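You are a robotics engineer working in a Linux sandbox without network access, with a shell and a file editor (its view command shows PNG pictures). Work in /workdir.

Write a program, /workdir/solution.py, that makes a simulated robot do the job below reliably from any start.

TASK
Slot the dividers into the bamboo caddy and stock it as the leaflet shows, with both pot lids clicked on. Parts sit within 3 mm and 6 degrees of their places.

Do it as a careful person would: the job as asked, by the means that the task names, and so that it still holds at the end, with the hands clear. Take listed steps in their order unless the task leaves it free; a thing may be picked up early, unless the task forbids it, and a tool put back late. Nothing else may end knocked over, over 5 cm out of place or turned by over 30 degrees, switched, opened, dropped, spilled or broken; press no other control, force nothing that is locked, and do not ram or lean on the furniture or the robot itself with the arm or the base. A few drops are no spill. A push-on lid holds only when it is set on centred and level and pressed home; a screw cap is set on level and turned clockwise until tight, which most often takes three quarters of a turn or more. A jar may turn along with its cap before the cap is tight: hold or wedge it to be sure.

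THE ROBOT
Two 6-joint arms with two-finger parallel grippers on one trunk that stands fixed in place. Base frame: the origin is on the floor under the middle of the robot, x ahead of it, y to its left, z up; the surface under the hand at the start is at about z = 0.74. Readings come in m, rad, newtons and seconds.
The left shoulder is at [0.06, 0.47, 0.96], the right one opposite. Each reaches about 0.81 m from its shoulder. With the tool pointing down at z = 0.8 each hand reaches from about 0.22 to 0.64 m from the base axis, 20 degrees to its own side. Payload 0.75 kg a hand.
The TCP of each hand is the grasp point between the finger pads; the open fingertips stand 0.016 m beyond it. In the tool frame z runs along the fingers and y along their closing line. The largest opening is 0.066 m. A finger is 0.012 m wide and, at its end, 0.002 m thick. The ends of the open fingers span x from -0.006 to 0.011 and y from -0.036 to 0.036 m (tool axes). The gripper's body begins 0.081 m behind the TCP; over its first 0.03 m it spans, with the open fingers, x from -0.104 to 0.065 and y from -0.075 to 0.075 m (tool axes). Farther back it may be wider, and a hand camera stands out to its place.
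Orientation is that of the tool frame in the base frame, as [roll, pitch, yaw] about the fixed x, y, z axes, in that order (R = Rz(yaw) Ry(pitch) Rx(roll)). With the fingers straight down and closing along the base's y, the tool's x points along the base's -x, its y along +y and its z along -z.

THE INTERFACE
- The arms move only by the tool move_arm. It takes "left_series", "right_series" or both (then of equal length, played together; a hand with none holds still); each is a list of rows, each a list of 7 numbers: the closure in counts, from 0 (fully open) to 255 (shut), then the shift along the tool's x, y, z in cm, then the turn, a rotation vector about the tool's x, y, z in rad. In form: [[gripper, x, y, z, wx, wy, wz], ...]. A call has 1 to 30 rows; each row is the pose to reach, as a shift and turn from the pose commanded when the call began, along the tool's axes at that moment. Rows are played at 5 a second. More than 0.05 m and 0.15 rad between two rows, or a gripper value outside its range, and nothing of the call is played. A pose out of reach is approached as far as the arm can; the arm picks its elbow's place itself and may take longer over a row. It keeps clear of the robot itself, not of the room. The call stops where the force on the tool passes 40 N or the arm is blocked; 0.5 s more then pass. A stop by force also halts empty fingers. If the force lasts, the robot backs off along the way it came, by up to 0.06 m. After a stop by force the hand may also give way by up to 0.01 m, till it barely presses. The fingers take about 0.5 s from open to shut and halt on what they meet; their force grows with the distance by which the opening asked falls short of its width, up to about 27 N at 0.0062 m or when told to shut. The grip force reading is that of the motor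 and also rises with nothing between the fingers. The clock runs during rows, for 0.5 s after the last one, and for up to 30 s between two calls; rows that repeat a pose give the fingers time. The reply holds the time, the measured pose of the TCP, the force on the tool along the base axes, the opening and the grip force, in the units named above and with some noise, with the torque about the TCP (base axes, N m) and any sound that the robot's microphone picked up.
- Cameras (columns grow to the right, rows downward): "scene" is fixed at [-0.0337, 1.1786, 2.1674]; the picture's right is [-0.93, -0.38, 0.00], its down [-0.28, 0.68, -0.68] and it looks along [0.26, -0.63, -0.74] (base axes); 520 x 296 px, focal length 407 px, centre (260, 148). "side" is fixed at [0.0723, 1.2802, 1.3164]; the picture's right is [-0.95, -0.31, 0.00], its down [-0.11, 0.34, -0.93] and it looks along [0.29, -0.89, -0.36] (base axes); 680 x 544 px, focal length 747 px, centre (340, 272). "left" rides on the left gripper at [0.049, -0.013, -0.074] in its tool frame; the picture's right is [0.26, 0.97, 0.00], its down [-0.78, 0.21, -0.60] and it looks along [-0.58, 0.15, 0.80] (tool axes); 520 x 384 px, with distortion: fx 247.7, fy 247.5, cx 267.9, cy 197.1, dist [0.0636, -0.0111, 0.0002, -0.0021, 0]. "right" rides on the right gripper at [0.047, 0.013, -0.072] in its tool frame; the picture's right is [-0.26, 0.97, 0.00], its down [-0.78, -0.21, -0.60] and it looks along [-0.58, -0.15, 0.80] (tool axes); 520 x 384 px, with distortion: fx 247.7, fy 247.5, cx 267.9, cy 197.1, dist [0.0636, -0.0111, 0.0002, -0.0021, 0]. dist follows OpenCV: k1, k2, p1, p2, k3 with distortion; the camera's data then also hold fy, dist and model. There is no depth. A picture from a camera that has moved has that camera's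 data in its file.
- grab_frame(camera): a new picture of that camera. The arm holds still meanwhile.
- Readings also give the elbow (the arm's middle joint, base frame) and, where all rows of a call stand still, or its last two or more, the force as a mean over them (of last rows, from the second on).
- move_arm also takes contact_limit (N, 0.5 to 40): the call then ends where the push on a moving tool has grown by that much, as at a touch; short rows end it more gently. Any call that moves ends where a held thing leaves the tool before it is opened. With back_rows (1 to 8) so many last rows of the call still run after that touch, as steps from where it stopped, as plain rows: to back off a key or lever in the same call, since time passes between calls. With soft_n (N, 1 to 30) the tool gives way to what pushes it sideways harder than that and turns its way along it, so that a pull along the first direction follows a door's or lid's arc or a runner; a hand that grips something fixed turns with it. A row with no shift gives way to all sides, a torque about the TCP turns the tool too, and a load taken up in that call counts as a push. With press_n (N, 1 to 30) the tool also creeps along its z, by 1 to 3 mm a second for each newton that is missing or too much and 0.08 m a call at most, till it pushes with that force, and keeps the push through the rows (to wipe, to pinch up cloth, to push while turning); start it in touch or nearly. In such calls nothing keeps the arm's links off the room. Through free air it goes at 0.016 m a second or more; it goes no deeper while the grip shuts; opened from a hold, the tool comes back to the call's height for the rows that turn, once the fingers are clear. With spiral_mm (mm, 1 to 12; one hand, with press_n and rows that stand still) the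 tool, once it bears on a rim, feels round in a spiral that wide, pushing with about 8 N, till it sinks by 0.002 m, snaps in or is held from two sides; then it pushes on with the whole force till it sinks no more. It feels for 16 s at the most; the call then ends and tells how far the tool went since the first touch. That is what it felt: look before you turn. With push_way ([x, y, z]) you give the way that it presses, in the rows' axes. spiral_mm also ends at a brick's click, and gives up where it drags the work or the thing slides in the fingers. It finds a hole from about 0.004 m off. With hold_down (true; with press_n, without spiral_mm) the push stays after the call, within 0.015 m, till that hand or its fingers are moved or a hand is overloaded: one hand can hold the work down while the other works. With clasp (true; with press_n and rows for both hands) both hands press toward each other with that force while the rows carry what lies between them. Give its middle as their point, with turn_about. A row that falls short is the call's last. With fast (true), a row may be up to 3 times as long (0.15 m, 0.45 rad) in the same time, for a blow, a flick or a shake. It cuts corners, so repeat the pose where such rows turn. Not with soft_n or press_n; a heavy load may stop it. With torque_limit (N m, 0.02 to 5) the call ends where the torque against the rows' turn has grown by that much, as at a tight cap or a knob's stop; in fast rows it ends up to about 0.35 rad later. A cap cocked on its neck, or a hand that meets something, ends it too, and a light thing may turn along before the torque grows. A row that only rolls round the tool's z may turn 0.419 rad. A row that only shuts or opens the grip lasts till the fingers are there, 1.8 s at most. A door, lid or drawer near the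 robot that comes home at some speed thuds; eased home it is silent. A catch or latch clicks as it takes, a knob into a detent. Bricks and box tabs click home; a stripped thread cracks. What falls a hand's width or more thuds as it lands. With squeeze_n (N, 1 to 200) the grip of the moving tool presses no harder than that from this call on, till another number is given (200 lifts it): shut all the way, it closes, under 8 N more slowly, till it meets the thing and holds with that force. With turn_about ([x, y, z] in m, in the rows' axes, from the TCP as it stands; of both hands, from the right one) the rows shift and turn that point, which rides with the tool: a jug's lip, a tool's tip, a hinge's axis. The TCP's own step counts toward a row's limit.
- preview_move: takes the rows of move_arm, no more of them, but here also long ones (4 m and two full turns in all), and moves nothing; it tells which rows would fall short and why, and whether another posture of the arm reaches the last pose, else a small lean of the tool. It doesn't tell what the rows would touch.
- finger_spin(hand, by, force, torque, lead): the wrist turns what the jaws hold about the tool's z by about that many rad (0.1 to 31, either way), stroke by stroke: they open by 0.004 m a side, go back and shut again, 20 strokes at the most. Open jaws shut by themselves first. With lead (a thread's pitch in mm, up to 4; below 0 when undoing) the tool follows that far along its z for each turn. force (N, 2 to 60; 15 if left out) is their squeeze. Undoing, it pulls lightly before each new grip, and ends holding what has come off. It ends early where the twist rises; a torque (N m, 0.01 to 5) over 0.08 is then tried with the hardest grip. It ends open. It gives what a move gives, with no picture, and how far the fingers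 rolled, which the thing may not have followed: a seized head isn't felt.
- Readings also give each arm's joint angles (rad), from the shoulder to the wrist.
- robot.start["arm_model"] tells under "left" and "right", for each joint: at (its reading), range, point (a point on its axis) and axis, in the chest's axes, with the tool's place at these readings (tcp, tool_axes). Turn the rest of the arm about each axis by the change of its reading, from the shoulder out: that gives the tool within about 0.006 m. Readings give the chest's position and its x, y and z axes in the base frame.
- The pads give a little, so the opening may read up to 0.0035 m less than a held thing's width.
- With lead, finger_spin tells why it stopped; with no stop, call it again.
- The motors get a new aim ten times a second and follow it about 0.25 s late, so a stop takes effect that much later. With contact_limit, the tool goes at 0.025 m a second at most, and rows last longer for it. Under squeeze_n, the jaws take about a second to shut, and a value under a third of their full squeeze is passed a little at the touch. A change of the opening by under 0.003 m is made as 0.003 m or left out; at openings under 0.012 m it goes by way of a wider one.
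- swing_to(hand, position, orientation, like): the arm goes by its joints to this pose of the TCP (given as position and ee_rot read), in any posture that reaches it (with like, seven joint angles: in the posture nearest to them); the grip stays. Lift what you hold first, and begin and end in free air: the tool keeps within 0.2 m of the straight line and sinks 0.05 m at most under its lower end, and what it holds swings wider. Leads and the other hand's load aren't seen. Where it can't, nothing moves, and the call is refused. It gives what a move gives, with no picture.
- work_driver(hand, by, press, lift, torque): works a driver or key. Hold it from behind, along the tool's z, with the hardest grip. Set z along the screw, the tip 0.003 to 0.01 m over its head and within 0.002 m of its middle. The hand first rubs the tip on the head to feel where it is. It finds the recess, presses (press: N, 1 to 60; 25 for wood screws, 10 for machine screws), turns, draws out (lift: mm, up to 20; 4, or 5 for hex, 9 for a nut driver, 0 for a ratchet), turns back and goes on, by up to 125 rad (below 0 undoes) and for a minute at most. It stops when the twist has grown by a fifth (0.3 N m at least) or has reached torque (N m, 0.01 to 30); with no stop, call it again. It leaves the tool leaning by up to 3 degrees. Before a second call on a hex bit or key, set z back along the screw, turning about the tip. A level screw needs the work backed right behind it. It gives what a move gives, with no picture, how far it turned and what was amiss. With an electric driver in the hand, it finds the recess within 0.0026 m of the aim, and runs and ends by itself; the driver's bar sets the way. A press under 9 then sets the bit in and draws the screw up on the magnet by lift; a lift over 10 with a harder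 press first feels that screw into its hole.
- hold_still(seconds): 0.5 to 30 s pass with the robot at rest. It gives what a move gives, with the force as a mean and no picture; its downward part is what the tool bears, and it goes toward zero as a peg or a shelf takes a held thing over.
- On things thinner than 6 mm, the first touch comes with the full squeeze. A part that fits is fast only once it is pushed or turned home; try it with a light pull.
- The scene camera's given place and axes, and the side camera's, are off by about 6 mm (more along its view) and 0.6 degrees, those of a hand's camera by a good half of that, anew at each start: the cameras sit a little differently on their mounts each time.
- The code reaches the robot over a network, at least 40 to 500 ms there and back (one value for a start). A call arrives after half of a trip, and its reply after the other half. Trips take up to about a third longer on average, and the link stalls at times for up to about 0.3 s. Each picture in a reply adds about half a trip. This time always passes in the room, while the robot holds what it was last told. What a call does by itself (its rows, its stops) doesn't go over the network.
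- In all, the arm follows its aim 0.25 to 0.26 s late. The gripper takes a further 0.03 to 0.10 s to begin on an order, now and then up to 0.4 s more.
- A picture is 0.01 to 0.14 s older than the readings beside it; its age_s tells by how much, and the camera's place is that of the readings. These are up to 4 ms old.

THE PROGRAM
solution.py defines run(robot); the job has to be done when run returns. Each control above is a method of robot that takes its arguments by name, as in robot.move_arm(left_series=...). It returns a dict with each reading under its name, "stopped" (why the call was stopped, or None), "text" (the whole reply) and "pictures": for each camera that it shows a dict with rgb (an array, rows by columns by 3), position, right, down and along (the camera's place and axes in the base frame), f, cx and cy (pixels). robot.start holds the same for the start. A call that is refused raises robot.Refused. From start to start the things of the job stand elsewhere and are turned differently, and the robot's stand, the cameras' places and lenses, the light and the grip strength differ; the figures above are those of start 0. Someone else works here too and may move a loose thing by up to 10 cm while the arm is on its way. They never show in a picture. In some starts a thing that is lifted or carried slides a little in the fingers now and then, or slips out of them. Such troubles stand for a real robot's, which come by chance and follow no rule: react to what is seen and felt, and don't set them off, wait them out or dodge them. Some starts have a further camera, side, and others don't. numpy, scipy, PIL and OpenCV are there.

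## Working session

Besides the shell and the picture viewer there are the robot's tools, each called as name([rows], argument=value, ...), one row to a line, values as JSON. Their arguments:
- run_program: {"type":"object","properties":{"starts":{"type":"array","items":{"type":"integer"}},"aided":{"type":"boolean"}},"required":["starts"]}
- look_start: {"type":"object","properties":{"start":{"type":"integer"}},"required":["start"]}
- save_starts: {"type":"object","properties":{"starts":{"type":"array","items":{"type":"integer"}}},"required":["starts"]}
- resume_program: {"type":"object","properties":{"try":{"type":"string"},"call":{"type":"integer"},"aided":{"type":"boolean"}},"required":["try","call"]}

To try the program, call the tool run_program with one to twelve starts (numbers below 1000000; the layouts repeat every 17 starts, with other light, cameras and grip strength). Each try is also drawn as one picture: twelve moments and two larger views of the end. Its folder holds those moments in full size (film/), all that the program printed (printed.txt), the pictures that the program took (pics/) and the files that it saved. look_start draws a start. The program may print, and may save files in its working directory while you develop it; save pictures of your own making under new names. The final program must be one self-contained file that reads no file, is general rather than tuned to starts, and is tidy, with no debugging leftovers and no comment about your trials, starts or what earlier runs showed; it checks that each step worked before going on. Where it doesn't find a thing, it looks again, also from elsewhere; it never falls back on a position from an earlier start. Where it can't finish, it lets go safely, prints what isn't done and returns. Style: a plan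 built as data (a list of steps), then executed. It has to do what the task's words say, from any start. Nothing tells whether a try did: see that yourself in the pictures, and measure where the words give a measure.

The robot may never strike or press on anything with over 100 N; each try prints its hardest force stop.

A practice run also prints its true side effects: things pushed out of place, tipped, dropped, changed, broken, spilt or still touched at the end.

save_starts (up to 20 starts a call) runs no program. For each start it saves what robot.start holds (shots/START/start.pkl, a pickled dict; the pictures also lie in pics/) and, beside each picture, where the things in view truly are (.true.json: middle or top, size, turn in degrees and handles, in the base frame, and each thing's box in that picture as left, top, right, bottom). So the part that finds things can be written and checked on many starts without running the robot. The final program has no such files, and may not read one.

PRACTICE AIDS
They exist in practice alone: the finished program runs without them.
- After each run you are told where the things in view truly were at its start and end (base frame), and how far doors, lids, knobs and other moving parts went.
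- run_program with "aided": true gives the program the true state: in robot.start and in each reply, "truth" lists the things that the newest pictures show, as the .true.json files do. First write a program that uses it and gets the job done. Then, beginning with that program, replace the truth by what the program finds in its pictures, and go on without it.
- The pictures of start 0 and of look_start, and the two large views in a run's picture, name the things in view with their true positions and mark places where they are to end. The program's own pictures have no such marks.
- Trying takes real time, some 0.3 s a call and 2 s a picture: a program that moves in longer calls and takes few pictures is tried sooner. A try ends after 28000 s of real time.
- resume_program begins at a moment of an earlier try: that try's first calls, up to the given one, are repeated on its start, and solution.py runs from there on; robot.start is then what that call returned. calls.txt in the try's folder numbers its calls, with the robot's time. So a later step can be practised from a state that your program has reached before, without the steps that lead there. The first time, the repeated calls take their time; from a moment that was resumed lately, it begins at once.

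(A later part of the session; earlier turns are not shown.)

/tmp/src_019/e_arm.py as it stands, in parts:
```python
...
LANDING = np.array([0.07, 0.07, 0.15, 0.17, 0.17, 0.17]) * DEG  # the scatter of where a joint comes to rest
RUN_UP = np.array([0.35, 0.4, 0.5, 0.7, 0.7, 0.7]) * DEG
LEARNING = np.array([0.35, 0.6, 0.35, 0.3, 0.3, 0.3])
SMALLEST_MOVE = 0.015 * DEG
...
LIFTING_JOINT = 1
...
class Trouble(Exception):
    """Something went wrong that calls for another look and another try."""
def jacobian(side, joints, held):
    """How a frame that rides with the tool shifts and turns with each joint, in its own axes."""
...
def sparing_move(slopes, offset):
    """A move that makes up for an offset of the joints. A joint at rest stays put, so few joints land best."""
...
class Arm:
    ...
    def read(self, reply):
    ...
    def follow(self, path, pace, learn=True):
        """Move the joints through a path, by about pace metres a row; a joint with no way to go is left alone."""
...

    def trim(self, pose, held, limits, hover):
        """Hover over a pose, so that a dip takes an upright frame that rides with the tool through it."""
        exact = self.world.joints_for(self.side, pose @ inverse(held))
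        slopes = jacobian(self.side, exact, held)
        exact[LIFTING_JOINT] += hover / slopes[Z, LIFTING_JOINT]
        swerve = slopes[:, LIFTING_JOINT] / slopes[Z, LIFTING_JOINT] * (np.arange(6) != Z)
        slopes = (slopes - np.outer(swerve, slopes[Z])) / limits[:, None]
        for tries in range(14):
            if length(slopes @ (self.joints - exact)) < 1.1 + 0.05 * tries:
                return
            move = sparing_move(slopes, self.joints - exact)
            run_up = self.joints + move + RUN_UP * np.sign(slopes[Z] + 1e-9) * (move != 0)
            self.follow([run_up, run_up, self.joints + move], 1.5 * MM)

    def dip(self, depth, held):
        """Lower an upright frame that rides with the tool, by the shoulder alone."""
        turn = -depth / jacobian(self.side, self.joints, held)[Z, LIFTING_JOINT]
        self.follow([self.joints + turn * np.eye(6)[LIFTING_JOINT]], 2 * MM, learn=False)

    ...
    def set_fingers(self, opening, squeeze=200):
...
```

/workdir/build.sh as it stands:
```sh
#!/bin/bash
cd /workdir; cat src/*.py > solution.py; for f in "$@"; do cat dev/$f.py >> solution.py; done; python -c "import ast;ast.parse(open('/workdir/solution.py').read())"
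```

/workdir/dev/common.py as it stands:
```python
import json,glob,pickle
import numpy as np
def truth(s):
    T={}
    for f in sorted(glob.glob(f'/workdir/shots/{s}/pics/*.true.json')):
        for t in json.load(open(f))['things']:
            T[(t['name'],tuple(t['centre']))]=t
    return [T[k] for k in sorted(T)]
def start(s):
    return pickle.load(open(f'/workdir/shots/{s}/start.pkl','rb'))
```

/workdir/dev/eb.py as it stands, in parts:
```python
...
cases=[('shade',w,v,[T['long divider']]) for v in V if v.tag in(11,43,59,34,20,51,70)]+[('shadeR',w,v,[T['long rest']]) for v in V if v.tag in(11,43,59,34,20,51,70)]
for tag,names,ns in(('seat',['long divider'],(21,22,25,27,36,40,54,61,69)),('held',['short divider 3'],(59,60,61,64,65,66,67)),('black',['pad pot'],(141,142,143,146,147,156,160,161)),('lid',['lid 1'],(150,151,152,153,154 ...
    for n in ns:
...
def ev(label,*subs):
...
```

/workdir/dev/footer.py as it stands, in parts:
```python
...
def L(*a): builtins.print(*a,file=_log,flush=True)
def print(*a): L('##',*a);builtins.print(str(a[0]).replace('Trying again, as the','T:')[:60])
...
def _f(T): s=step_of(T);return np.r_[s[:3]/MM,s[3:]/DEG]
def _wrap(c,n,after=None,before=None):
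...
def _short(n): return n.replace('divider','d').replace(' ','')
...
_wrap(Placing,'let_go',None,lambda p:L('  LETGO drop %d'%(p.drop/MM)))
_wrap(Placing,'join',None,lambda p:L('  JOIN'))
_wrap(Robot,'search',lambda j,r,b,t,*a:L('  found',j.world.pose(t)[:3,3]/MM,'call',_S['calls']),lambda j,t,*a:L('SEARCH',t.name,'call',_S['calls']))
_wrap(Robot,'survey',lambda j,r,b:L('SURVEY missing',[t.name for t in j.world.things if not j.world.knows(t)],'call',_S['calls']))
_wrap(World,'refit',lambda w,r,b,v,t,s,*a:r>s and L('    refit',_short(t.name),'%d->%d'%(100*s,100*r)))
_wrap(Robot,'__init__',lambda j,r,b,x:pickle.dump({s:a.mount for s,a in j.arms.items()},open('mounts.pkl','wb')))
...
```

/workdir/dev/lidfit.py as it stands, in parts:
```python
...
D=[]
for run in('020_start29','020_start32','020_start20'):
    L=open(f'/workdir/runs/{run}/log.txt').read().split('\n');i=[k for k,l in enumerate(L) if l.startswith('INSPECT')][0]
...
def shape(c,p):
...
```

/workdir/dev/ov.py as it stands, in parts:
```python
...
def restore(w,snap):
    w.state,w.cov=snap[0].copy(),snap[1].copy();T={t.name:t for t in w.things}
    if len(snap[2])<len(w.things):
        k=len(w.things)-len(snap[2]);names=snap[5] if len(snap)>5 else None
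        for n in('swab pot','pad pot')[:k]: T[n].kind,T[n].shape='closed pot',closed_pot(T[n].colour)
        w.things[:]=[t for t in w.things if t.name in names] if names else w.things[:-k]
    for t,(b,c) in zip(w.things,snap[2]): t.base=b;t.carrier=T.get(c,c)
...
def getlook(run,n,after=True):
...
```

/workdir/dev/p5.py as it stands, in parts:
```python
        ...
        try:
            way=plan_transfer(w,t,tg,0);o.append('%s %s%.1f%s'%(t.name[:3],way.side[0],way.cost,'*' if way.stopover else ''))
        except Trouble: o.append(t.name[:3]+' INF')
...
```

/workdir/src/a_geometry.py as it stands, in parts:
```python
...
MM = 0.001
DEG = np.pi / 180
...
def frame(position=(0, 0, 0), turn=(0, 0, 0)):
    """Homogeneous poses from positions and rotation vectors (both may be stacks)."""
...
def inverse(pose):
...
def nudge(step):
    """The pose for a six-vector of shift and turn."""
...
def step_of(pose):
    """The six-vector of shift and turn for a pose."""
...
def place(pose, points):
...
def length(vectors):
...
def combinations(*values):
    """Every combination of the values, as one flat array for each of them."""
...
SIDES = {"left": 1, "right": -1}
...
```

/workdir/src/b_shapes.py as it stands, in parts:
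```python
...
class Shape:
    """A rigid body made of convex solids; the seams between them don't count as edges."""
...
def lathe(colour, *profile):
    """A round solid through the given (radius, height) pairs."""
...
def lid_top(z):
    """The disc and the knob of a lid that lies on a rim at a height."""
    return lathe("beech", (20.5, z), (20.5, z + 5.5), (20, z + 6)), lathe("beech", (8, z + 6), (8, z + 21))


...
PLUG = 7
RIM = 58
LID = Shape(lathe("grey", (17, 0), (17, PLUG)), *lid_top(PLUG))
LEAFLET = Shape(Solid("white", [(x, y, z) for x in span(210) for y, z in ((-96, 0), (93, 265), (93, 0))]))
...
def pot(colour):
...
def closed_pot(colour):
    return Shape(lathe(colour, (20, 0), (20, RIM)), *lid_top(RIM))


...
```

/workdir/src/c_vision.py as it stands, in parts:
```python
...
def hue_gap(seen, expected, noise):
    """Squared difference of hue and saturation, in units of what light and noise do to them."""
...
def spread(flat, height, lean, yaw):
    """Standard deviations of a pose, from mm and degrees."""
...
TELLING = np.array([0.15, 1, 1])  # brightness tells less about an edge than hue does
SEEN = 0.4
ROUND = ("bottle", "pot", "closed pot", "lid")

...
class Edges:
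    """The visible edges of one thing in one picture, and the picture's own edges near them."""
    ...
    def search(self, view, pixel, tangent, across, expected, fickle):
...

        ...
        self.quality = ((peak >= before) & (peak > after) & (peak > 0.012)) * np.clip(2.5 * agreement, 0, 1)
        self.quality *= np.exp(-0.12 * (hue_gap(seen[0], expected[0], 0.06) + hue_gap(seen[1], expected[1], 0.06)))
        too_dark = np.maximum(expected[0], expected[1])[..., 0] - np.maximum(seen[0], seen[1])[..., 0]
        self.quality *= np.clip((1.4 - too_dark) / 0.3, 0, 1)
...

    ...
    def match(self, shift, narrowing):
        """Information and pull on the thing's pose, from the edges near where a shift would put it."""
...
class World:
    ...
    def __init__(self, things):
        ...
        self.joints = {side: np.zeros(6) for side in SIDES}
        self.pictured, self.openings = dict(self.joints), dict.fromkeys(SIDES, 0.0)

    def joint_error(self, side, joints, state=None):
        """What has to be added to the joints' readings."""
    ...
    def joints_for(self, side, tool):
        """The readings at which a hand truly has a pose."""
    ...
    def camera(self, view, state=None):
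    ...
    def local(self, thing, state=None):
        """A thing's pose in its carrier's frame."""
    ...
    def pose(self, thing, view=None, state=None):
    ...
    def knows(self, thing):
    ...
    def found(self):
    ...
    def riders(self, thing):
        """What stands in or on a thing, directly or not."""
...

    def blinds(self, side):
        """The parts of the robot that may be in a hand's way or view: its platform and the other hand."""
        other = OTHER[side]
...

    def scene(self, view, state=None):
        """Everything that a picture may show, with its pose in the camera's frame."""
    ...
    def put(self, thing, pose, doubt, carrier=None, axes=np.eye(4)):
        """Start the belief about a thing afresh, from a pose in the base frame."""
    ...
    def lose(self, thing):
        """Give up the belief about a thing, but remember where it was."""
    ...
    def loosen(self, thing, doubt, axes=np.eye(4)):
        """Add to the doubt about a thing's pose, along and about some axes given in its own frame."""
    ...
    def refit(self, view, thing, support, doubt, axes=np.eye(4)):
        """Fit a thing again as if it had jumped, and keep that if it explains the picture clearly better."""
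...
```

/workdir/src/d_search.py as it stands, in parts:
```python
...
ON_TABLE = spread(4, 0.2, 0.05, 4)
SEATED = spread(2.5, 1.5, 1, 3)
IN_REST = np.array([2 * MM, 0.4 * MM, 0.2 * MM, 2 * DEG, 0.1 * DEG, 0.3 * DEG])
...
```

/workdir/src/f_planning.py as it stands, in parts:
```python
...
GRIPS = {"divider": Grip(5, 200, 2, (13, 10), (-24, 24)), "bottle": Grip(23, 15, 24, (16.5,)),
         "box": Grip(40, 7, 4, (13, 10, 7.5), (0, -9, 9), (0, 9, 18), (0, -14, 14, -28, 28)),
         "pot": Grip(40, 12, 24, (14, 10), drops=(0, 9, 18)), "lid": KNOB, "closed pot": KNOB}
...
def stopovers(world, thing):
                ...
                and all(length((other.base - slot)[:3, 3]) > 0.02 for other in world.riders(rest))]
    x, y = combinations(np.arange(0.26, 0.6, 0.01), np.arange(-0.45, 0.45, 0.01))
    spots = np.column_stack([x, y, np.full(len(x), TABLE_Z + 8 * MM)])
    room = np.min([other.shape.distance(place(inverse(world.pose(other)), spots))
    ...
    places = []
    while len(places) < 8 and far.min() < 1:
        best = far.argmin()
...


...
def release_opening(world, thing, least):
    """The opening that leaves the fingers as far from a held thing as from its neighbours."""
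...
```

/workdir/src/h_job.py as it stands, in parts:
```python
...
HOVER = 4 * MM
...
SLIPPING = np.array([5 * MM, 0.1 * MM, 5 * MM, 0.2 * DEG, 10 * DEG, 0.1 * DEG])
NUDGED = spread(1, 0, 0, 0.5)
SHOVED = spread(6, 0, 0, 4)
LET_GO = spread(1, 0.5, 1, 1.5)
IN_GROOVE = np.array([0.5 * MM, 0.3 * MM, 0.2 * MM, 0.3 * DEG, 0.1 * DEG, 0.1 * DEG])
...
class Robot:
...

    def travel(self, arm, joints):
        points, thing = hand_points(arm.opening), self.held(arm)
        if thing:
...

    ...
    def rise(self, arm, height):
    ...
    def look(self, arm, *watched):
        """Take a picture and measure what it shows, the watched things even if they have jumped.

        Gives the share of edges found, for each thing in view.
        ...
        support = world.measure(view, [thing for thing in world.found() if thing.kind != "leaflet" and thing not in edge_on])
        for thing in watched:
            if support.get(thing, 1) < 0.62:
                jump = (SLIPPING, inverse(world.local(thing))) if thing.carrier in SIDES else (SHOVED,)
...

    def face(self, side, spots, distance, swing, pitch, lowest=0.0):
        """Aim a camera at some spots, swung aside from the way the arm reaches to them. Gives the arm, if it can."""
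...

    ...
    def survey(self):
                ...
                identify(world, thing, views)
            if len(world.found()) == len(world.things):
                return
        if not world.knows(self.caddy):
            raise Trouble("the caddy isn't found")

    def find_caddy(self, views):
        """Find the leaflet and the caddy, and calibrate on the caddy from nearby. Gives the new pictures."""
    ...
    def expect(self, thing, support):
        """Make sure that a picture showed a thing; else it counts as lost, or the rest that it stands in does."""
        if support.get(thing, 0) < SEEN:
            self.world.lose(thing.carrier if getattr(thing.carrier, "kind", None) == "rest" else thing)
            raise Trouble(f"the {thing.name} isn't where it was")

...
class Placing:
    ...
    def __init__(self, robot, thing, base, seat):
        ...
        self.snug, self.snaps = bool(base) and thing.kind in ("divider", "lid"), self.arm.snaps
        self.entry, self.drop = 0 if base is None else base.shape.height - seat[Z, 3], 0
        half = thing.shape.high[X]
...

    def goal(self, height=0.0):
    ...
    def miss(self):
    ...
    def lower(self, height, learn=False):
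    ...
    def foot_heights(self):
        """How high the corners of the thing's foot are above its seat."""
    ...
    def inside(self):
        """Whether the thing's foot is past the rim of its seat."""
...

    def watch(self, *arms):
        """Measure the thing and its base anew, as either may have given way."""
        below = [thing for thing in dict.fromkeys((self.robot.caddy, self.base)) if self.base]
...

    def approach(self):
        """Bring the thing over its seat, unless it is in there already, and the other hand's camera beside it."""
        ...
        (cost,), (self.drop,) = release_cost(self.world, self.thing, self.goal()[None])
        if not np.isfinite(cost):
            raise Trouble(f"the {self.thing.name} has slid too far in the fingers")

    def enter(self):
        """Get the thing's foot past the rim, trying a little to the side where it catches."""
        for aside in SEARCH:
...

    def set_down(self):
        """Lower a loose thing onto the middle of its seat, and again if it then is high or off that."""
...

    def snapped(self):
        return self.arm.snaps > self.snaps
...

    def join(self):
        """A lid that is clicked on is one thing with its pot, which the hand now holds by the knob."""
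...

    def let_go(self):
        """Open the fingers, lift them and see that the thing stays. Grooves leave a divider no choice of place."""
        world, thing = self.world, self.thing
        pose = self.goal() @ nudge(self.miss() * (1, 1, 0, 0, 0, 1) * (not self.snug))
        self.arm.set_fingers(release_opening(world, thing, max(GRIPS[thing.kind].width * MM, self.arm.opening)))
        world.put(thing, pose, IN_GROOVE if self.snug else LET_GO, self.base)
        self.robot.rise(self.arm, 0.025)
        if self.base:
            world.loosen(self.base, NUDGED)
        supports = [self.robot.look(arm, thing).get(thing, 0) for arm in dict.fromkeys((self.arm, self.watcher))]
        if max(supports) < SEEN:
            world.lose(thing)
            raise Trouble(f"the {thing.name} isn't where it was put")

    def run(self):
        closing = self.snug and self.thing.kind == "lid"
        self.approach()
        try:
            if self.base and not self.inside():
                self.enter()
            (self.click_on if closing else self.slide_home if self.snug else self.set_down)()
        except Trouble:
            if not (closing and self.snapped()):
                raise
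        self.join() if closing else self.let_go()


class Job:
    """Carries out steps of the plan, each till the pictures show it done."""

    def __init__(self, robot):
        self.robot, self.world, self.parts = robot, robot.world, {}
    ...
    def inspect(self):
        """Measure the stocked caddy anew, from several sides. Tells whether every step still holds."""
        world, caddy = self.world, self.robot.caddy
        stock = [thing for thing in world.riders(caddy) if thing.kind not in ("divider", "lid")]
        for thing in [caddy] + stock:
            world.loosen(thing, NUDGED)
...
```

View /workdir/pics/b.png

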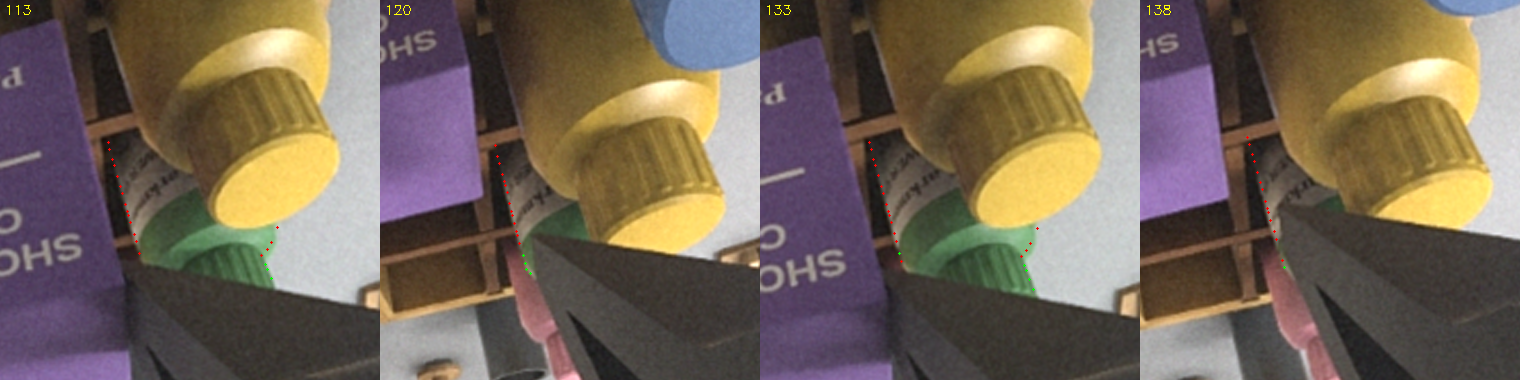

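View /workdir/pics/a.png

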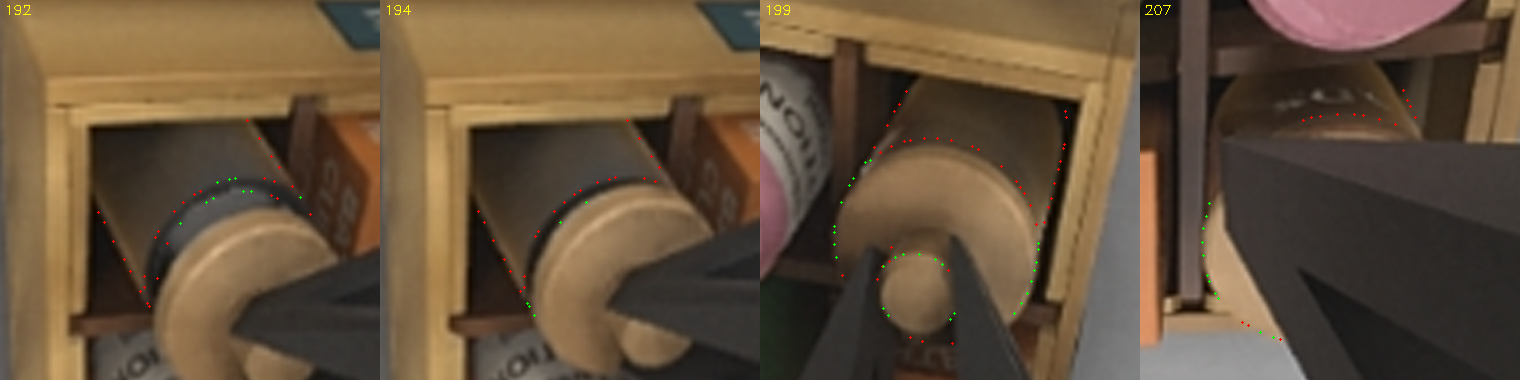

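```bash
cd /workdir && cp -r src /tmp/src_020 && python - <<'EOF'
import re
def sub(f,a,b,n=1):
    s=open(f).read();assert s.count(a)>=1,(f,a);open(f,'w').write(s.replace(a,b) if n==0 else s.replace(a,b,n))
# shapes
sub('src/b_shapes.py','''    return lathe("beech", (20.5, z), (20.5, z + 5.5), (20, z + 6)), lathe("beech", (8, z + 6), (8, z + 21))''',
'''    return (lathe("beech", (20.5, z + 1), (20.5, z + 5.5), (20, z + 6)),
            lathe("beech", (8, z + 6), (8, z + 20), (7, z + 21)))''')
sub('src/b_shapes.py','''LID = Shape(lathe("grey", (17, 0), (17, PLUG)), *lid_top(PLUG))''','''LID = Shape(lathe("grey", (17, 0), (17, PLUG + 1)), *lid_top(PLUG))''')
sub('src/b_shapes.py','''    return Shape(lathe(colour, (20, 0), (20, RIM)), *lid_top(RIM))''','''    return Shape(lathe(colour, (20, 0), (20, RIM + 1)), *lid_top(RIM))''')
# arm
sub('src/e_arm.py','''RUN_UP = np.array([0.35, 0.4, 0.5, 0.7, 0.7, 0.7]) * DEG\n''','')
s=open('src/e_arm.py').read()
a=s.index('    def trim(');b=s.index('    def dip(')
s=s[:a]+'''    def trim(self, pose, held, limits, hover=0.0):
        """Inch an upright frame that rides with the tool onto a pose, or to where a dip by hover takes it there."""
        exact = self.world.joints_for(self.side, pose @ inverse(held))
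        slopes = jacobian(self.side, exact, held)
        if hover:
            exact[LIFTING_JOINT] += hover / slopes[Z, LIFTING_JOINT]
            swerve = slopes[:, LIFTING_JOINT] / slopes[Z, LIFTING_JOINT] * (np.arange(6) != Z)
            slopes -= np.outer(swerve, slopes[Z])
        slopes /= limits[:, None]
        for tries in range(14):
            if length(slopes @ (self.joints - exact)) < 1.1 + 0.05 * tries:
                return
            self.follow([self.joints + sparing_move(slopes, self.joints - exact)], 1.5 * MM)

'''+s[b:]
open('src/e_arm.py','w').write(s)
sub('src/d_search.py','SEATED = spread(2.5, 1.5, 1, 3)','SEATED = spread(2.5, 1, 0.1, 3)')
sub('src/h_job.py','LET_GO = spread(1, 0.5, 1, 1.5)','LET_GO = spread(1.5, 0.3, 0.1, 1.5)')
EOF
cd dev && cat > eb2.py <<'EOF'
from eb import *
for tag,run,names,ns in(('blackC','020_start29',['pad pot'],(174,175,192,193,194)),('closedB','020_start29',['pad pot'],(200,201,202,203,204,205,206,207)),('closedW','020_start29',['swab pot'],(186,187,202,203,204,205,206,207))):
    for n in ns:
        w2,T2,v=getlook(run,n);cases.append((tag,w2,v,[T2[k] for k in names]))
H="hue_gap(seen[0], expected[0], 0.06) + hue_gap(seen[1], expected[1], 0.06)"
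ev('now')
for x in (.1,.16,.25): ev('all%g'%x,(H,H.replace('0.06',f'({x} if fickle else .06)')))
for x in (.16,.25): ev('dark%g'%x,(H,f"sum(hue_gap(s, e, np.where(length(e[..., 1:]) < 0.03, np.where(e[..., 0] < -0.3, {x}, .06), .06)) for s, e in zip(seen, expected))"))
for x in (.16,.25): ev('grey%g'%x,(H,f"sum(hue_gap(s, e, np.where(length(e[..., 1:]) < 0.01, {x}, .06)) for s, e in zip(seen, expected))"))
EOF
python eb2.py
```

```text
Traceback (most recent call last):
  File "/workdir/dev/eb2.py", line 1, in <module>
    from eb import *
  File "/workdir/dev/eb.py", line 4, in <module>
    w,T,V,ok=base('018_start2');w.put(T['long rest'],on_table(.2124,-.0323,93.5*DEG),ON_TABLE);identify(w,T['short rest'],V)
             ~~~~^^^^^^^^^^^^^^
  File "/workdir/dev/sv.py", line 22, in base
    for s in SIDES: w.find_fingers([v for v in V[:16] if v.side==s])
                    ~~~~~~~~~~~~~~^^^^^^^^^^^^^^^^^^^^^^^^^^^^^^^^^^
  File "/workdir/src/c_vision.py", line 362, in find_fingers
    blend = copy.copy(views[0])
                      ~~~~~^^^
IndexError: list index out of range
```

```bash
cd /workdir/dev && cat sv.py | head -40; ls ../runs/018_start2 ../runs/018_start9 ../runs/020_start29 | head -60; df -h /workdir | tail -1
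```

```text
from lib import *
import json
def mounts(run):
    p=glob.glob(f'/workdir/runs/{run}/mounts.pkl')
    if p: return pickle.load(open(p[0],'rb'))
    S=pickle.load(open(f'/workdir/shots/{run.split("start")[1]}/start.pkl','rb'))
    return {s:inverse(frame(S[s+'_position'],Rotation.from_euler('xyz',S[s+'_ee_rot']).as_rotvec()))@camera_pose(S['pictures'][s]) for s in SIDES}
def views(run,lo,hi):
    M=mounts(run);w=World(make_things());V=[]
    for s in SIDES: w.joints[s]=backward(s,frame((0.27,0.5*SIDES[s],1.05))@tool_turn(0,0));w.openings[s]=.066
    for f in sorted(glob.glob(f'/workdir/runs/{run}/pics/*.png'),key=lambda f:int(os.path.basename(f).split('_')[0])):
        n,side=os.path.basename(f)[:-4].split('_')
        if lo<=int(n)<=hi:
            p=json.load(open(f[:-3]+'json'));p['rgb']=cv2.imread(f)[...,::-1];v=View(side,p,M[side],.066,w.blinds(side));v.tag=int(n);V.append(v)
    return w,V
def truth(s):
    import common;return common.truth(s%17)
def base(run):
    w,V=views(run,1,400);V=V[:24];T={t.name:t for t in w.things}
    for t in w.things:
        if t.kind=='divider': w.loosen(t,IN_REST)
    for s in SIDES: w.find_fingers([v for v in V[:16] if v.side==s])
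    for t in (T['leaflet'],T['caddy']):
        for pose in itertools.islice(candidates(w,t,V[:16]),1): w.put(t,pose,ON_TABLE)
    ok=calibrate(w,T['caddy'],V)
    if plate_ahead(w,T['caddy'],V)<0: w.turn(T['caddy'],np.pi)
    return w,T,V,ok
if __name__=='__main__':
    w,T,V,ok=base(sys.argv[1]);print(ok,w.pose(T['caddy'])[:3,3],yaw_of(w.pose(T['caddy']))/DEG);ims=[]
    for name in sys.argv[2:]:
        t=T[name];C=list(candidates(w,t,V));print(name,[(c[:2,3].round(3).tolist(),round(yaw_of(c)/DEG)) for c in C])
        w.put(t,C[0],ON_TABLE);g=[t]+w.riders(t)
        for v in clearest(w,g,V)[:5]:
            print(v.tag,{a.name:round(float(b),2) for a,b in w.measure(v,g).items()},w.pose(t)[:2,3]*1000,yaw_of(w.pose(t))/DEG);ims.append(draw(w,v,g,1,250)[:300,70:450])
    mont(ims,'/workdir/pics/a.png',5)
../runs/018_start2:
calls.txt
film
film.png
log.txt
moves.pkl
printed.txt
solution.py

../runs/018_start9:
calls.txt
film
film.png
log.txt
moves.pkl
printed.txt
solution.py

../runs/020_start29:
calls.txt
film
film.png
log.txt
mounts.pkl
moves.pkl
ov
pics
printed.txt
solution.py
/dev/vda        252G  7.5G   74G  10% /
```

```bash
cd /workdir/dev && ls -d ../runs/*/ov | tr '\n' ' '; cat > eb.py <<'EOF'
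from ov import *
src=open('/workdir/src/c_vision.py').read();cases=[]
def load(runs,every=7):
    for run in runs:
        N=len(glob.glob(f'/workdir/runs/{run}/ov/*.pkl'))
        for n in [*range(3,N-40,every*2),*range(N-40,N,3)]:
            w,T,v=getlook(run,n)
            for t in w.found():
                if t.kind in('leaflet','rest'): continue
                e=Edges(v,t,w.scene(v),w.camera(v)[Z,:3],np.eye(6)*1e-8)
                if e.count>=30 and (t.kind in('pot','closed pot','lid') or n%3==0): cases.append(((t.colour[:2] if 'pot' in t.kind else '')+t.kind[:4]+('*' if t.carrier else ''),w,v,t))
def sup(w,v,t,d):
    P=w.scene(v);P[t]=P[t]@frame(d);e=Edges(v,t,P,w.camera(v)[Z,:3],np.eye(6)*1e-8)
    if e.count<15: return np.nan
    e.match(np.zeros(6),0);return e.support
def ev(label,*subs):
    s=src
    for a,b in subs: assert a in s,a;s=s.replace(a,b)
    g=dict(globals());exec(s,g);globals()['Edges']=g['Edges'];R={}
    for tag,w,v,t in cases: R.setdefault(tag,[]).append([sup(w,v,t,(0,0,0)),np.nanmean([sup(w,v,t,np.array(d)*MM) for d in((3,2,0),(-5,4,0))])])
    print('%-9s'%label,' '.join('%s %d/%d'%(k,*(100*np.nanmean(r,0))) for k,r in sorted(R.items())),flush=True)
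EOF
cat > eb2.py <<'EOF'
from eb import *
load(['020_start29','020_start32','020_start20']);print(len(cases))
H="hue_gap(seen[0], expected[0], 0.06) + hue_gap(seen[1], expected[1], 0.06)"
ev('now')
for x in (.16,): ev('all%g'%x,(H,H.replace('0.06',f'({x} if fickle else .06)')))
for x in (.16,.25): ev('dark%g'%x,(H,f"sum(hue_gap(s, e, np.where(length(e[..., 1:]) < 0.01, np.where(e[..., 0] < -0.3, {x}, .06), .06)) for s, e in zip(seen, expected))"))
for x in (.16,): ev('grey%g'%x,(H,f"sum(hue_gap(s, e, np.where(length(e[..., 1:]) < 0.01, {x}, .06)) for s, e in zip(seen, expected))"))
EOF
time python eb2.py
```

```text
../runs/019_start0/ov ../runs/019_start1/ov ../runs/019_start10/ov ../runs/019_start12/ov ../runs/019_start2/ov ../runs/019_start3/ov ../runs/019_start5/ov ../runs/019_start6/ov ../runs/019_start7/ov ../runs/019_start8/ov ../runs/020_start20/ov ../runs/020_start21/ov ../runs/020_start29/ov ../runs/020_start32/ov 127
now       blclos* 58/15 blpot 87/48 blpot* 50/18 bott 87/23 bott* 69/17 box 100/0 box* 77/6 cadd 94/11 divi* 82/14 lid 97/14 lid* 68/17 whclos* 75/16 whpot 78/40 whpot* 82/21
all0.16   blclos* 74/21 blpot 87/49 blpot* 68/30 bott 87/23 bott* 69/17 box 100/0 box* 77/6 cadd 94/11 divi* 85/17 lid 97/14 lid* 68/17 whclos* 75/16 whpot 78/40 whpot* 82/21
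dark0.16  blclos* 72/19 blpot 87/49 blpot* 64/26 bott 87/23 bott* 70/17 box 100/0 box* 77/6 cadd 94/11 divi* 83/14 lid 97/14 lid* 77/19 whclos* 75/16 whpot 78/40 whpot* 82/21
dark0.25  blclos* 74/21 blpot 87/49 blpot* 68/29 bott 87/23 bott* 70/17 box 100/0 box* 77/6 cadd 94/11 divi* 83/14 lid 97/14 lid* 78/19 whclos* 75/16 whpot 78/40 whpot* 82/21
grey0.16  blclos* 72/19 blpot 87/49 blpot* 64/26 bott 88/23 bott* 70/17 box 100/0 box* 77/6 cadd 95/12 divi* 83/14 lid 97/14 lid* 77/20 whclos* 75/16 whpot 78/40 whpot* 82/21
real	0m40.668s
user	0m38.822s
sys	0m0.466s
```

```bash
cd /workdir && python - <<'EOF'
def sub(f,a,b):
    s=open(f).read();assert s.count(a)==1,(f,a,s.count(a));open(f,'w').write(s.replace(a,b))
sub('src/c_vision.py','''        self.quality *= np.exp(-0.12 * (hue_gap(seen[0], expected[0], 0.06) + hue_gap(seen[1], expected[1], 0.06)))
''','''        noise = np.where(length(expected[..., 1:]) < 0.01, 0.18, 0.06)  # black and grey mirror their surroundings
        self.quality *= np.exp(-0.12 * hue_gap(np.array(seen), expected, noise).sum(0))
''')
sub('src/c_vision.py','''        self.pictured, self.openings = dict(self.joints), dict.fromkeys(SIDES, 0.0)
''','''        self.pictured, self.openings = dict(self.joints), dict.fromkeys(SIDES, 0.0)
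        self.table = None
''')
sub('src/c_vision.py','''    def blinds(self, side):
''','''    def mark_table(self):
        """The table reaches at least as far as the things that stand on it: keep the outline round them."""
        corners = [place(self.pose(thing), thing.shape.corners) for thing in self.found() if thing.kind != "leaflet"]
        self.table = ConvexHull(np.concatenate(corners)[:, :2]).equations

    def blinds(self, side):
''')
sub('src/f_planning.py','''    x, y = combinations(np.arange(0.26, 0.6, 0.01), np.arange(-0.45, 0.45, 0.01))
''','''    x, y = combinations(np.arange(0.24, 0.6, 0.01), np.arange(-0.45, 0.45, 0.01))
    on_top = (np.column_stack([x, y, np.ones(len(x))]) @ world.table.T).max(1) < -0.02
    x, y = x[on_top], y[on_top]
''')
sub('src/h_job.py','''            if len(world.found()) == len(world.things):
                return
        if not world.knows(self.caddy):
            raise Trouble("the caddy isn't found")
''','''            if len(world.found()) == len(world.things):
                break
        if not world.knows(self.caddy):
            raise Trouble("the caddy isn't found")
        world.mark_table()
''')
EOF
cat dev/p2.py | head -50
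```

```text
from lib import *
import common
def layout(s):
    K=common.truth(s);w=World(make_things());T={t.name:t for t in w.things};used=[]
    for sd in SIDES: w.joints[sd]=backward(sd,frame((0.27,0.5*SIDES[sd],1.05))@tool_turn(0,0));w.openings[sd]=.066
    for t in w.things:
        if t.kind in('divider','leaflet'): continue
        n={'long rest':'long divider','short rest':'short divider'}.get(t.name,tname(t));c=[k for k in K if k['name']==n and id(k) not in used]
        if not c: print('missing',s,n);continue
        if t.kind=='rest': p=np.mean([k['centre'] for k in c],0)
        else: p=c[0]['centre'];used.append(id(c[0]))
        w.put(t,on_table(p[0],p[1],c[0]['yaw']*DEG),ON_TABLE*0)
    return w,T
def steps(w,T):
    done=[]
    for st in dict.fromkeys(PLAN):
        tg=w.place_on(T[st.base],st.seat);t=min([t for t in w.things if t.name.startswith(st.part) and t not in done and w.knows(t)],key=lambda t:length((w.pose(t)-tg)[:3,3]),default=None)
        if t is None: continue
        yield st,t,tg
        done.append(t);w.put(t,tg,ON_TABLE*0,T[st.base])
if __name__=='__main__':
  for s in map(int,sys.argv[1:]):
    w,T=layout(s);o=[];t0=time.time()
    for st,t,tg in steps(w,T):
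        if os.environ.get('KIND',t.kind)!=t.kind: continue
        H,aw=grasps(t);g=GRIPS[t.kind];R=[]
        for pose,play in((w.pose(t),PICK_PLAY),(tg,RELEASE_PLAY)):
            R.append(min((effort(w,sd,pose@H,g.width*MM+play,t)[0]+aw).min() for sd in SIDES))
        o.append('%s %.1f/%.1f'%(t.name[:3],*R))
    print(s,w.pose(T['caddy'])[:2,3],round(yaw_of(w.pose(T['caddy']))/DEG),' '.join(o))
```

```bash
cd /workdir && sed -i 's/while len(places) < 8 and far.min() < 1:/while len(places) < 8 and far.min(initial=1) < 1:/' src/f_planning.py && cd dev && sed -i 's/^    return w,T$/    w.mark_table();return w,T/' p2.py && sed -i "s/'\*' if way.stopover else ''/'*(%d,%d)'%tuple(100*w.place_on(*way.stopover)[:2,3]) if way.stopover else ''/" p5.py && (timeout 560 python p5.py 0 1 2 3 4 5 6 7 8 > /tmp/p5a.txt & timeout 560 python p5.py 9 10 11 12 13 14 15 16 > /tmp/p5b.txt; wait; cat /tmp/p5a.txt /tmp/p5b.txt)
```

```text
0 lon l1.3 sho l5.2 sho l1.8 sho l1.5 sha r0.5 con r1.0 sho r1.7 lot r0.1*(30,-6) sho l4.2 bat r0.2*(37,0) swa l0.2*(37,0) pad l0.8 lid l2.3 lid l0.6 | re: 0.5 0.8 0.4 0.2 8.0 5.1 1.4 0.4 cpu 49
1 lon l1.1 sho l1.4 sho l1.5 sho l1.8 sha r0.1*(36,-5) con l2.0 sho r1.1 lot r0.5 sho l2.8 bat r2.8 swa l0.6 pad l3.1 lid l0.5 lid l0.9 | re: 0.2 0.4 0.8 0.6 6.2 5.6 0.3 0.4 cpu 48
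2 lon r2.5 sho r2.7 sho l1.6 sho l1.4 sha r0.2 con r0.1 sho r0.1 lot r0.2 sho r0.5 bat r2.6 swa l3.2 pad l0.7 lid l1.2 lid l0.5 | re: 0.2 0.2 0.2 0.2 5.1 5.1 0.3 0.3 cpu 97
3 lon r1.8 sho l1.2*(31,1) sho l3.6 sho l2.4 sha r0.2 con r0.7 sho r1.3 lot r0.2*(41,-2) sho r4.2 bat r6.6 swa l0.1*(31,13) pad l3.2 lid r0.8 lid l1.4 | re: 0.2 0.8 1.5 0.5 9.2 inf 0.9 1.8 cpu 43
missing 4 pot lid
4 lon l1.6 sho l1.3*(36,-1) sho l1.3*(36,-1) sho l2.2 sha l3.4 con r0.9 sho r2.0 lot r1.7 sho r4.9 bat r6.3 swa l0.7*(35,11) pad l1.2 lid l4.5 | re: 0.5 1.1 0.8 0.2 10.1 6.4 1.6 0.8 cpu 33
5 lon l1.2 sho l1.3 sho l1.4 sho l1.6 sha r0.1*(30,0) con l0.7 sho l0.6 lot r0.4 sho r0.6*(30,0) bat r2.7 swa l0.7 pad r1.3 lid l0.5 lid l0.6 | re: 0.2 0.2 0.4 0.5 5.6 5.2 0.3 0.3 cpu 64
6 lon r1.2 sho l1.4 sho l3.3 sho l1.3*(22,4) sha r0.4 con r0.2 sho r0.2 lot r1.4 sho r0.3 bat r2.5 swa l0.6 pad r2.2 lid l0.5 lid l1.8 | re: 0.3 0.4 0.4 0.2 5.1 5.1 0.3 0.3 cpu 70
7 lon l1.7 sho r4.2 sho l2.2 sho l1.4 sha r0.9 con r0.5 sho r0.4 lot r0.2 sho r3.9 bat r3.3 swa l3.2 pad l0.7 lid l1.6 lid l0.6 | re: 1.5 1.0 0.7 0.2 6.2 5.1 1.5 0.3 cpu 43
8 lon l1.2 sho l1.3 sho l1.3 sho l1.4 sha r0.0*(24,-8) con r0.1*(24,-8) sho r0.0*(24,-8) lot l0.5 sho l2.2 bat l2.6 swa l0.7 pad l2.1 lid l0.5 lid l0.9 | re: 0.2 0.2 0.2 0.3 6.2 6.2 0.3 0.7 cpu 40
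9 lon l1.1 sho l1.4 sho l1.4 sho l1.4 sha l1.4 con l2.5 sho r2.2 lot l0.1 sho l0.3 bat r4.9 swa l0.7 pad l0.7 lid l0.5 lid l0.6 | re: 0.2 0.2 0.2 0.3 5.1 5.1 0.3 0.3 cpu 59
10 lon r1.1 sho l1.4 sho l1.5 sho l1.4*(22,2) sha r1.1 con l0.5 sho r0.2 lot r0.0 sho r0.4 bat r2.8 swa l0.6 pad l2.4 lid l0.6 lid l1.3 | re: 0.2 0.5 0.4 0.2 5.1 5.1 0.3 0.3 cpu 65
11 lon l1.0 sho l1.8 sho l1.4 sho l1.4 sha l1.4 con l0.8 sho r1.3 lot r0.1*(26,0) sho r0.1*(26,0) bat r0.3*(26,0) swa l3.3 pad l0.7 lid l1.1 lid l0.6 | re: 0.2 0.4 0.2 0.2 5.1 5.1 1.0 0.3 cpu 58
12 lon l1.4 sho l1.5 sho l2.9 sho l1.2*(34,0) sha l0.3 con r1.1 sho r0.7 lot r0.4 sho l3.2*(31,12) bat r2.7 swa l0.7 pad l3.2 lid l0.6 lid l2.1 | re: 0.4 1.0 1.2 0.4 6.2 5.1 0.3 0.3 cpu 49
13 lon r1.1 sho l2.9*(27,-14) sho l2.9*(27,-14) sho l5.2 sha r1.0 con r0.6 sho r0.2 lot r0.5 sho r0.5 bat r2.9 swa l0.2*(34,0) pad l1.6 lid l1.5*(34,0) lid l1.1 | re: 0.2 0.2 0.4 0.5 6.2 6.5 0.4 1.1 cpu 59
14 lon l1.1 sho l2.4 sho l1.5 sho l2.9 sha r0.1 con r0.2 sho r0.6 lot r1.5 sho l1.8 bat r4.7 swa l2.9 pad l0.6 lid l1.2 lid l0.5 | re: 0.2 0.4 0.2 0.2 5.1 5.1 0.5 0.3 cpu 65
15 lon r1.3 sho l1.3*(26,7) sho l1.3*(26,7) sho l1.4*(26,7) sha r0.9 con r0.5 sho r0.4 lot r0.1 sho r3.1 bat r2.7 swa l7.6 pad l1.2 lid l0.4*(35,0) lid l1.4 | re: 1.2 0.6 0.4 0.2 7.1 5.1 2.0 0.4 cpu 38
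16 lon l1.1 sho l2.9 sho l1.5 sho l1.3 sha r1.5 con r2.5 sho r3.5 lot l0.9 sho l3.8 bat r0.1*(30,-2) swa l4.3 pad l0.7 lid l1.6 lid l0.6 | re: 1.0 0.6 0.4 0.2 5.2 5.1 1.8 0.3 cpu 39
```

```bash
cd /workdir && sed -n 707,756p runs/020_start20/log.txt | cut -c1-175
```

```text
PICK bath cube box left tilt 37 v [-8.8 0.0 65.2] call 1092 t 2484.4
  look 231 l bathcubebox=99 padpot=36 | err [-5.8 1.1 -0.0] tilt 0 z [0.0 60.0]
    reach z=91.2 [-0.1 -0.8 -0.9 0.1 0.3 -0.1] F [ 1 -3  5]
  look 232 l bathcubebox=98 | err [-5.5 0.9 -0.1] tilt 0 z [0.0 60.0]
    reach z=81.1 [0.6 0.7 0.4 -0.4 0.3 0.0] F [ 1 -2  6]
    trim 1
    reach z=71.1 [1.5 -0.2 0.7 -0.1 0.5 0.3] F [  5 -18  -7]
    reach z=65.1 [0.7 -0.0 1.5 -0.0 0.1 0.2] F [-5 13  4]
    fingers -> 39.4 6.5
PLACE bath cube box caddy [25.5 -25.5 8.0] call 1106
    reach z=82.4 [2.8 0.3 1.8 -0.1 0.4 0.1] F [  7 -15  -9]
  look 233 l bathcubebox=75 | rel [-0.6 0.8 55.1 -0.2 1.6 -0.0] hand [0.1 -0.3 0.2 1.2] | err [-5.1 1.9 -0.8] tilt 1 z [63.0 124.0]
  look 234 r bathcubebox=81 | rel [-0.9 0.9 55.2 -0.2 1.4 -0.0] hand [-0.1 -0.2 0.3 1.0] | err [-5.6 2.0 -0.7] tilt 1 z [63.0 124.0]
    reach z=51.0 [-1.0 2.1 -1.2 0.4 0.6 0.0] F [-1  3  4]
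    trim 4
    dip 9.3 went 9.2 [-3  3  3]
    reach z=35.0 [1.2 -0.4 1.0 -0.0 -0.2 0.3] F [ 5 -5  4]
  look 235 r bathcubebox=82 | rel [2.6 -0.1 28.3 -0.0 -2.6 0.2] hand [1.4 -0.2 0.5 -1.4] | err [-5.2 2.3 -0.7] tilt 2 z [36.0 97.0]
    reach z=32.0 [2.7 -1.6 4.6 -0.5 -0.4 0.0] F [-19  25   1]
    trim 4
    dip 4.1 went 3.4 [ 1 -2  4]
  look 236 r bathcubebox=79 | rel [-2.5 1.1 16.7 -0.0 2.3 0.1] hand [-0.3 -0.2 -0.8 0.2] | err [-6.7 1.7 -0.3] tilt 3 z [23.0 86.0]
    reach z=32.0 [1.3 -0.3 0.7 -0.1 -0.2 -0.0] F [ 22 -30  -6]
    trim 6
    dip 4.4 went 5.4 [-6 10  3]
    refit bathcubebox 44->87
  look 237 r longd=34 bathcubebox=87 | rel [0.5 0.1 23.1 0.2 -0.9 -0.2] hand [1.5 -0.2 6.2 -1.0] | err [-5.6 2.3 -0.9] tilt 2 z [31.0 93.0]
    reach z=32.0 [-0.3 0.4 1.4 -0.6 -0.3 -0.1] F [ 12 -18  -6]
    trim 17
    dip 5.7 went 4.4 [-17  24   2]
    refit bathcubebox 45->82
  look 238 r bathcubebox=82 | rel [10.0 2.7 28.0 0.3 -13.7 0.4] hand [14.5 -0.3 12.6 -14.5] | err [-4.4 1.5 -4.8] tilt 15 z [35.0 104.0]
    reach z=32.0 [-26.4 12.8 10.1 -1.8 -0.7 0.5] F [ 0 -4 -5]
   text: stopped in row 6 (left hand): the force on the tool passed its limit at 40 N (the readings are from after the stop); the commanded pose is now the measured one
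## Trying again, as the left arm was stopped: stopped in row 6 (left hand): the force on the tool passed its limit at 40 N (the readings are from after the stop); the commande
    reach z=135.7 [-4.3 2.8 -17.2 0.8 -1.6 -0.7] F [ 23 -27  -1]
PLACE bath cube box None [400.0 -50.0 740.0] call 1168
    reach z=179.5 [0.9 3.2 -3.8 -0.1 -0.3 -0.8] F [ 22 -26   0]
  look 239 l caddy=6 shampoo=12 conditioner=11 bathcubebox=4 swabpot=1 | rel [-4.0 4.9 3.0 1.1 1.1 0.1] hand [14.5 -0.3 12.6 -14.5] | err [-8.8 2.4 -14.0] tilt 37 z [11.0 84.0
  look 240 r caddy=15 shortd3=16 shampoo=3 conditioner=2 showergel=1 lotion=0 showercapbox=21 bathcubebox=4 padpot=7 | rel [-4.0 4.9 3.0 1.1 1.1 0.1] hand [14.5 -0.3 12.6 -14.
    reach z=6.0 [-0.5 0.2 -1.7 0.1 0.3 -0.2] F [  8 -15  -8]
    dip 5.1 went 12.8 [-5  8  8]
  look 241 r caddy=2 shortd3=19 shampoo=4 conditioner=2 showergel=3 lotion=0 showercapbox=1 bathcubebox=16 padpot=3 | rel [-3.3 1.2 -8.4 0.2 1.0 0.0] hand [14.5 -0.3 12.6 -14.
  LETGO drop 0
    reach z=61.3 [3.1 0.5 1.7 -0.2 0.6 0.1] F [-1  1 -8]
  look 242 l caddy=26 shampoo=8 conditioner=17 bathcubebox=8 swabpot=0 | rel [-3.3 1.2 0.0 0.0 0.0 0.0] | err [15.7 -12.3 10.0] tilt 90 z [0.0 40.0]
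  look 243 r caddy=9 shortd3=11 shampoo=7 conditioner=1 showergel=0 lotion=0 showercapbox=6 bathcubebox=1 padpot=3 | rel [-3.3 1.2 0.0 -0.0 -0.0 0.0] | err [15.7 -12.3 10.0] t
## Trying again, as the bath cube box isn't where it was put.
    reach z=108.3 [-4.2 -2.3 -3.2 0.7 -0.7 0.1] F [ 0  0 -9]
SEARCH bath cube box call 1184
```

```bash
cd /workdir && python - <<'EOF'
def sub(f,a,b):
    s=open(f).read();assert s.count(a)==1,(f,a,s.count(a));open(f,'w').write(s.replace(a,b))
def between(f,a,b,new):
    s=open(f).read();i=s.index(a);j=s.index(b,i);open(f,'w').write(s[:i]+new+s[j:])
J='src/h_job.py'
between(J,'        for thing in watched:\n            if support.get(thing, 1) < 0.62','    def face(','''        for thing in support:
            if thing.carrier in SIDES and thing in watched:
                jumps = [(size * SLIPPING, inverse(world.local(thing))) for size in (1, 2.5)]
            else:
                jumps = [(SHOVED,)] if thing in watched or thing in self.stock() and support[thing] < SEEN else []
            for jump in jumps:
                if support[thing] < WELL_SEEN:
                    support[thing] = world.refit(view, thing, support[thing], *jump)
        return support

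''')
sub(J,'''        """Take a picture and measure what it shows, the watched things even if they have jumped.
''','''        """Take a picture and measure what it shows, the stock and the watched things even if they have jumped.
''')
sub(J,'''    def travel(self, arm, joints):
''','''    def stock(self):
        return [thing for thing in self.world.things if thing.carrier is self.caddy and thing.kind != "divider"]

    def travel(self, arm, joints):
''')
sub('src/c_vision.py','SEEN = 0.4\n','GLIMPSED, SEEN, WELL_SEEN = 0.3, 0.4, 0.62  # shares of a thing\'s edges that a picture bears out\n')
sub(J,'        if support.get(thing, 0) < SEEN:\n            self.world.lose(thing.carrier','        if support.get(thing, 0) < GLIMPSED:\n            self.world.lose(thing.carrier')
sub(J,'''        if not np.isfinite(cost):
            raise Trouble(f"the {self.thing.name} has slid too far in the fingers")
''','''        if not np.isfinite(cost):
            if not self.caged():
                raise Trouble(f"the {self.thing.name} has slid too far in the fingers")
            self.drop = max(self.miss()[Z] - HOVER, 0)
''')
sub(J,'''    def watch(self, *arms):
''','''    def caged(self):
        """Whether the thing is so far in its compartment that it can only drop into place."""
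        return self.base is not None and not self.snug and self.inside()

    def watch(self, *arms):
''')
between(J,'    def set_down(self):','    def snapped(self):','''    def centre(self):
        """Bring a loose thing just over the middle of its compartment, unless it meets something on the way."""
        hold = self.hold()
        self.lower(self.drop + HOVER)
        for tries in range(4):
            self.arm.trim(self.goal(self.drop + HOVER), self.hold(), spread(0.6, 2.5, 1.5, 1.5))
            self.watch(self.watcher)
            slid = length(step_of(inverse(hold) @ self.hold()) / SLIPPING) > 1
            if slid or length(self.miss()[:2]) < (1 + 0.2 * tries) * MM:
                return

    def set_down(self):
        """Lower a thing till it stands on the table."""
        for _ in range(3):
            self.lower(HOVER + 2 * MM)
            self.arm.dip(max(self.foot_heights().min() + MM, 0), self.hold())
            self.watch(self.watcher)
            if self.foot_heights().min() < HOVER:
                return
        raise Trouble(f"the {self.thing.name} sticks on its way down")

''')
between(J,'    def join(self):','class Job:','''    def let_go(self):
        """Open the fingers, lift them and see that the thing stays. A lid that is on is one thing with its pot."""
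        world, thing, base, grooved = self.world, self.thing, self.base, self.thing.kind == "divider"
        pose = self.goal() @ nudge(self.miss() * (1, 1, 0, 0, 0, 1) * (not grooved))
        self.arm.set_fingers(release_opening(world, thing, max(GRIPS[thing.kind].width * MM, self.arm.opening)))
        if self.closing:
            world.things.remove(thing)
            thing, base, pose = base, base.carrier, pose @ inverse(self.seat)
            thing.kind, thing.shape = "closed pot", closed_pot(thing.colour)
        world.put(thing, pose, IN_GROOVE if grooved else LET_GO, base)
        self.robot.rise(self.arm, 0.025)
        if base:
            world.loosen(base, NUDGED)
        supports = [self.robot.look(arm, thing).get(thing, 0) for arm in dict.fromkeys((self.arm, self.watcher))]
        if max(supports) < SEEN:
            world.lose(thing)
            raise Trouble(f"the {thing.name} isn't where it was put")

    def run(self):
        self.approach()
        try:
            if self.base and not self.inside():
                self.enter()
            (self.click_on if self.closing else self.slide_home if self.snug else self.centre if self.base else self.set_down)()
        except Trouble:
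            if not (self.snapped() if self.closing else self.caged()):
                raise
        self.let_go()


''')
sub(J,'''        self.entry, self.drop = 0 if''','''        self.closing = self.snug and thing.kind == "lid"
        self.entry, self.drop = 0 if''')
sub(J,'''        world, caddy = self.world, self.robot.caddy
        stock = [thing for thing in world.riders(caddy) if thing.kind not in ("divider", "lid")]
''','''        world, caddy, stock = self.world, self.robot.caddy, self.robot.stock()
''')
sub('dev/footer.py','''_wrap(Placing,'join',None,lambda p:L('  JOIN'))\n''','')
EOF
./build.sh footer && sed -n '/def look/,/def face/p' src/h_job.py
```

```text
    def look(self, arm, *watched):
        """Take a picture and measure what it shows, the stock and the watched things even if they have jumped.

        Gives the share of edges found, for each thing in view.
        """
        world, view = self.world, arm.picture()
        edge_on = [thing for thing in world.things if thing.kind == "divider" and thing.carrier == arm.side]
        support = world.measure(view, [thing for thing in world.found() if thing.kind != "leaflet" and thing not in edge_on])
        for thing in support:
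            if thing.carrier in SIDES and thing in watched:
                jumps = [(size * SLIPPING, inverse(world.local(thing))) for size in (1, 2.5)]
            else:
                jumps = [(SHOVED,)] if thing in watched or thing in self.stock() and support[thing] < SEEN else []
            for jump in jumps:
                if support[thing] < WELL_SEEN:
                    support[thing] = world.refit(view, thing, support[thing], *jump)
        return support

    def face(self, side, spots, distance, swing, pitch, lowest=0.0):
```

```bash
cd /workdir && python - <<'EOF'
s=open('dev/footer.py').read()
a='''_wrap(World,'refit',lambda w,r,b,v,t,s,*a:r>s and L('    refit',_short(t.name),'%d->%d'%(100*s,100*r)))'''
assert a in s
s=s.replace(a,'''_wrap(World,'refit',lambda w,r,b,v,t,s,*a:r>s and L('    refit',_short(t.name),'%d->%d'%(100*s,100*r),_f(inverse(b)@w.local(t))),lambda w,v,t,*a:w.local(t))''')
open('dev/footer.py','w').write(s)
EOF
./build.sh footer; rm -rf runs/019_start*/pics runs/019_start{1,2,3,5,6,7,8,10,12}/ov
```

```text
(no output)
```

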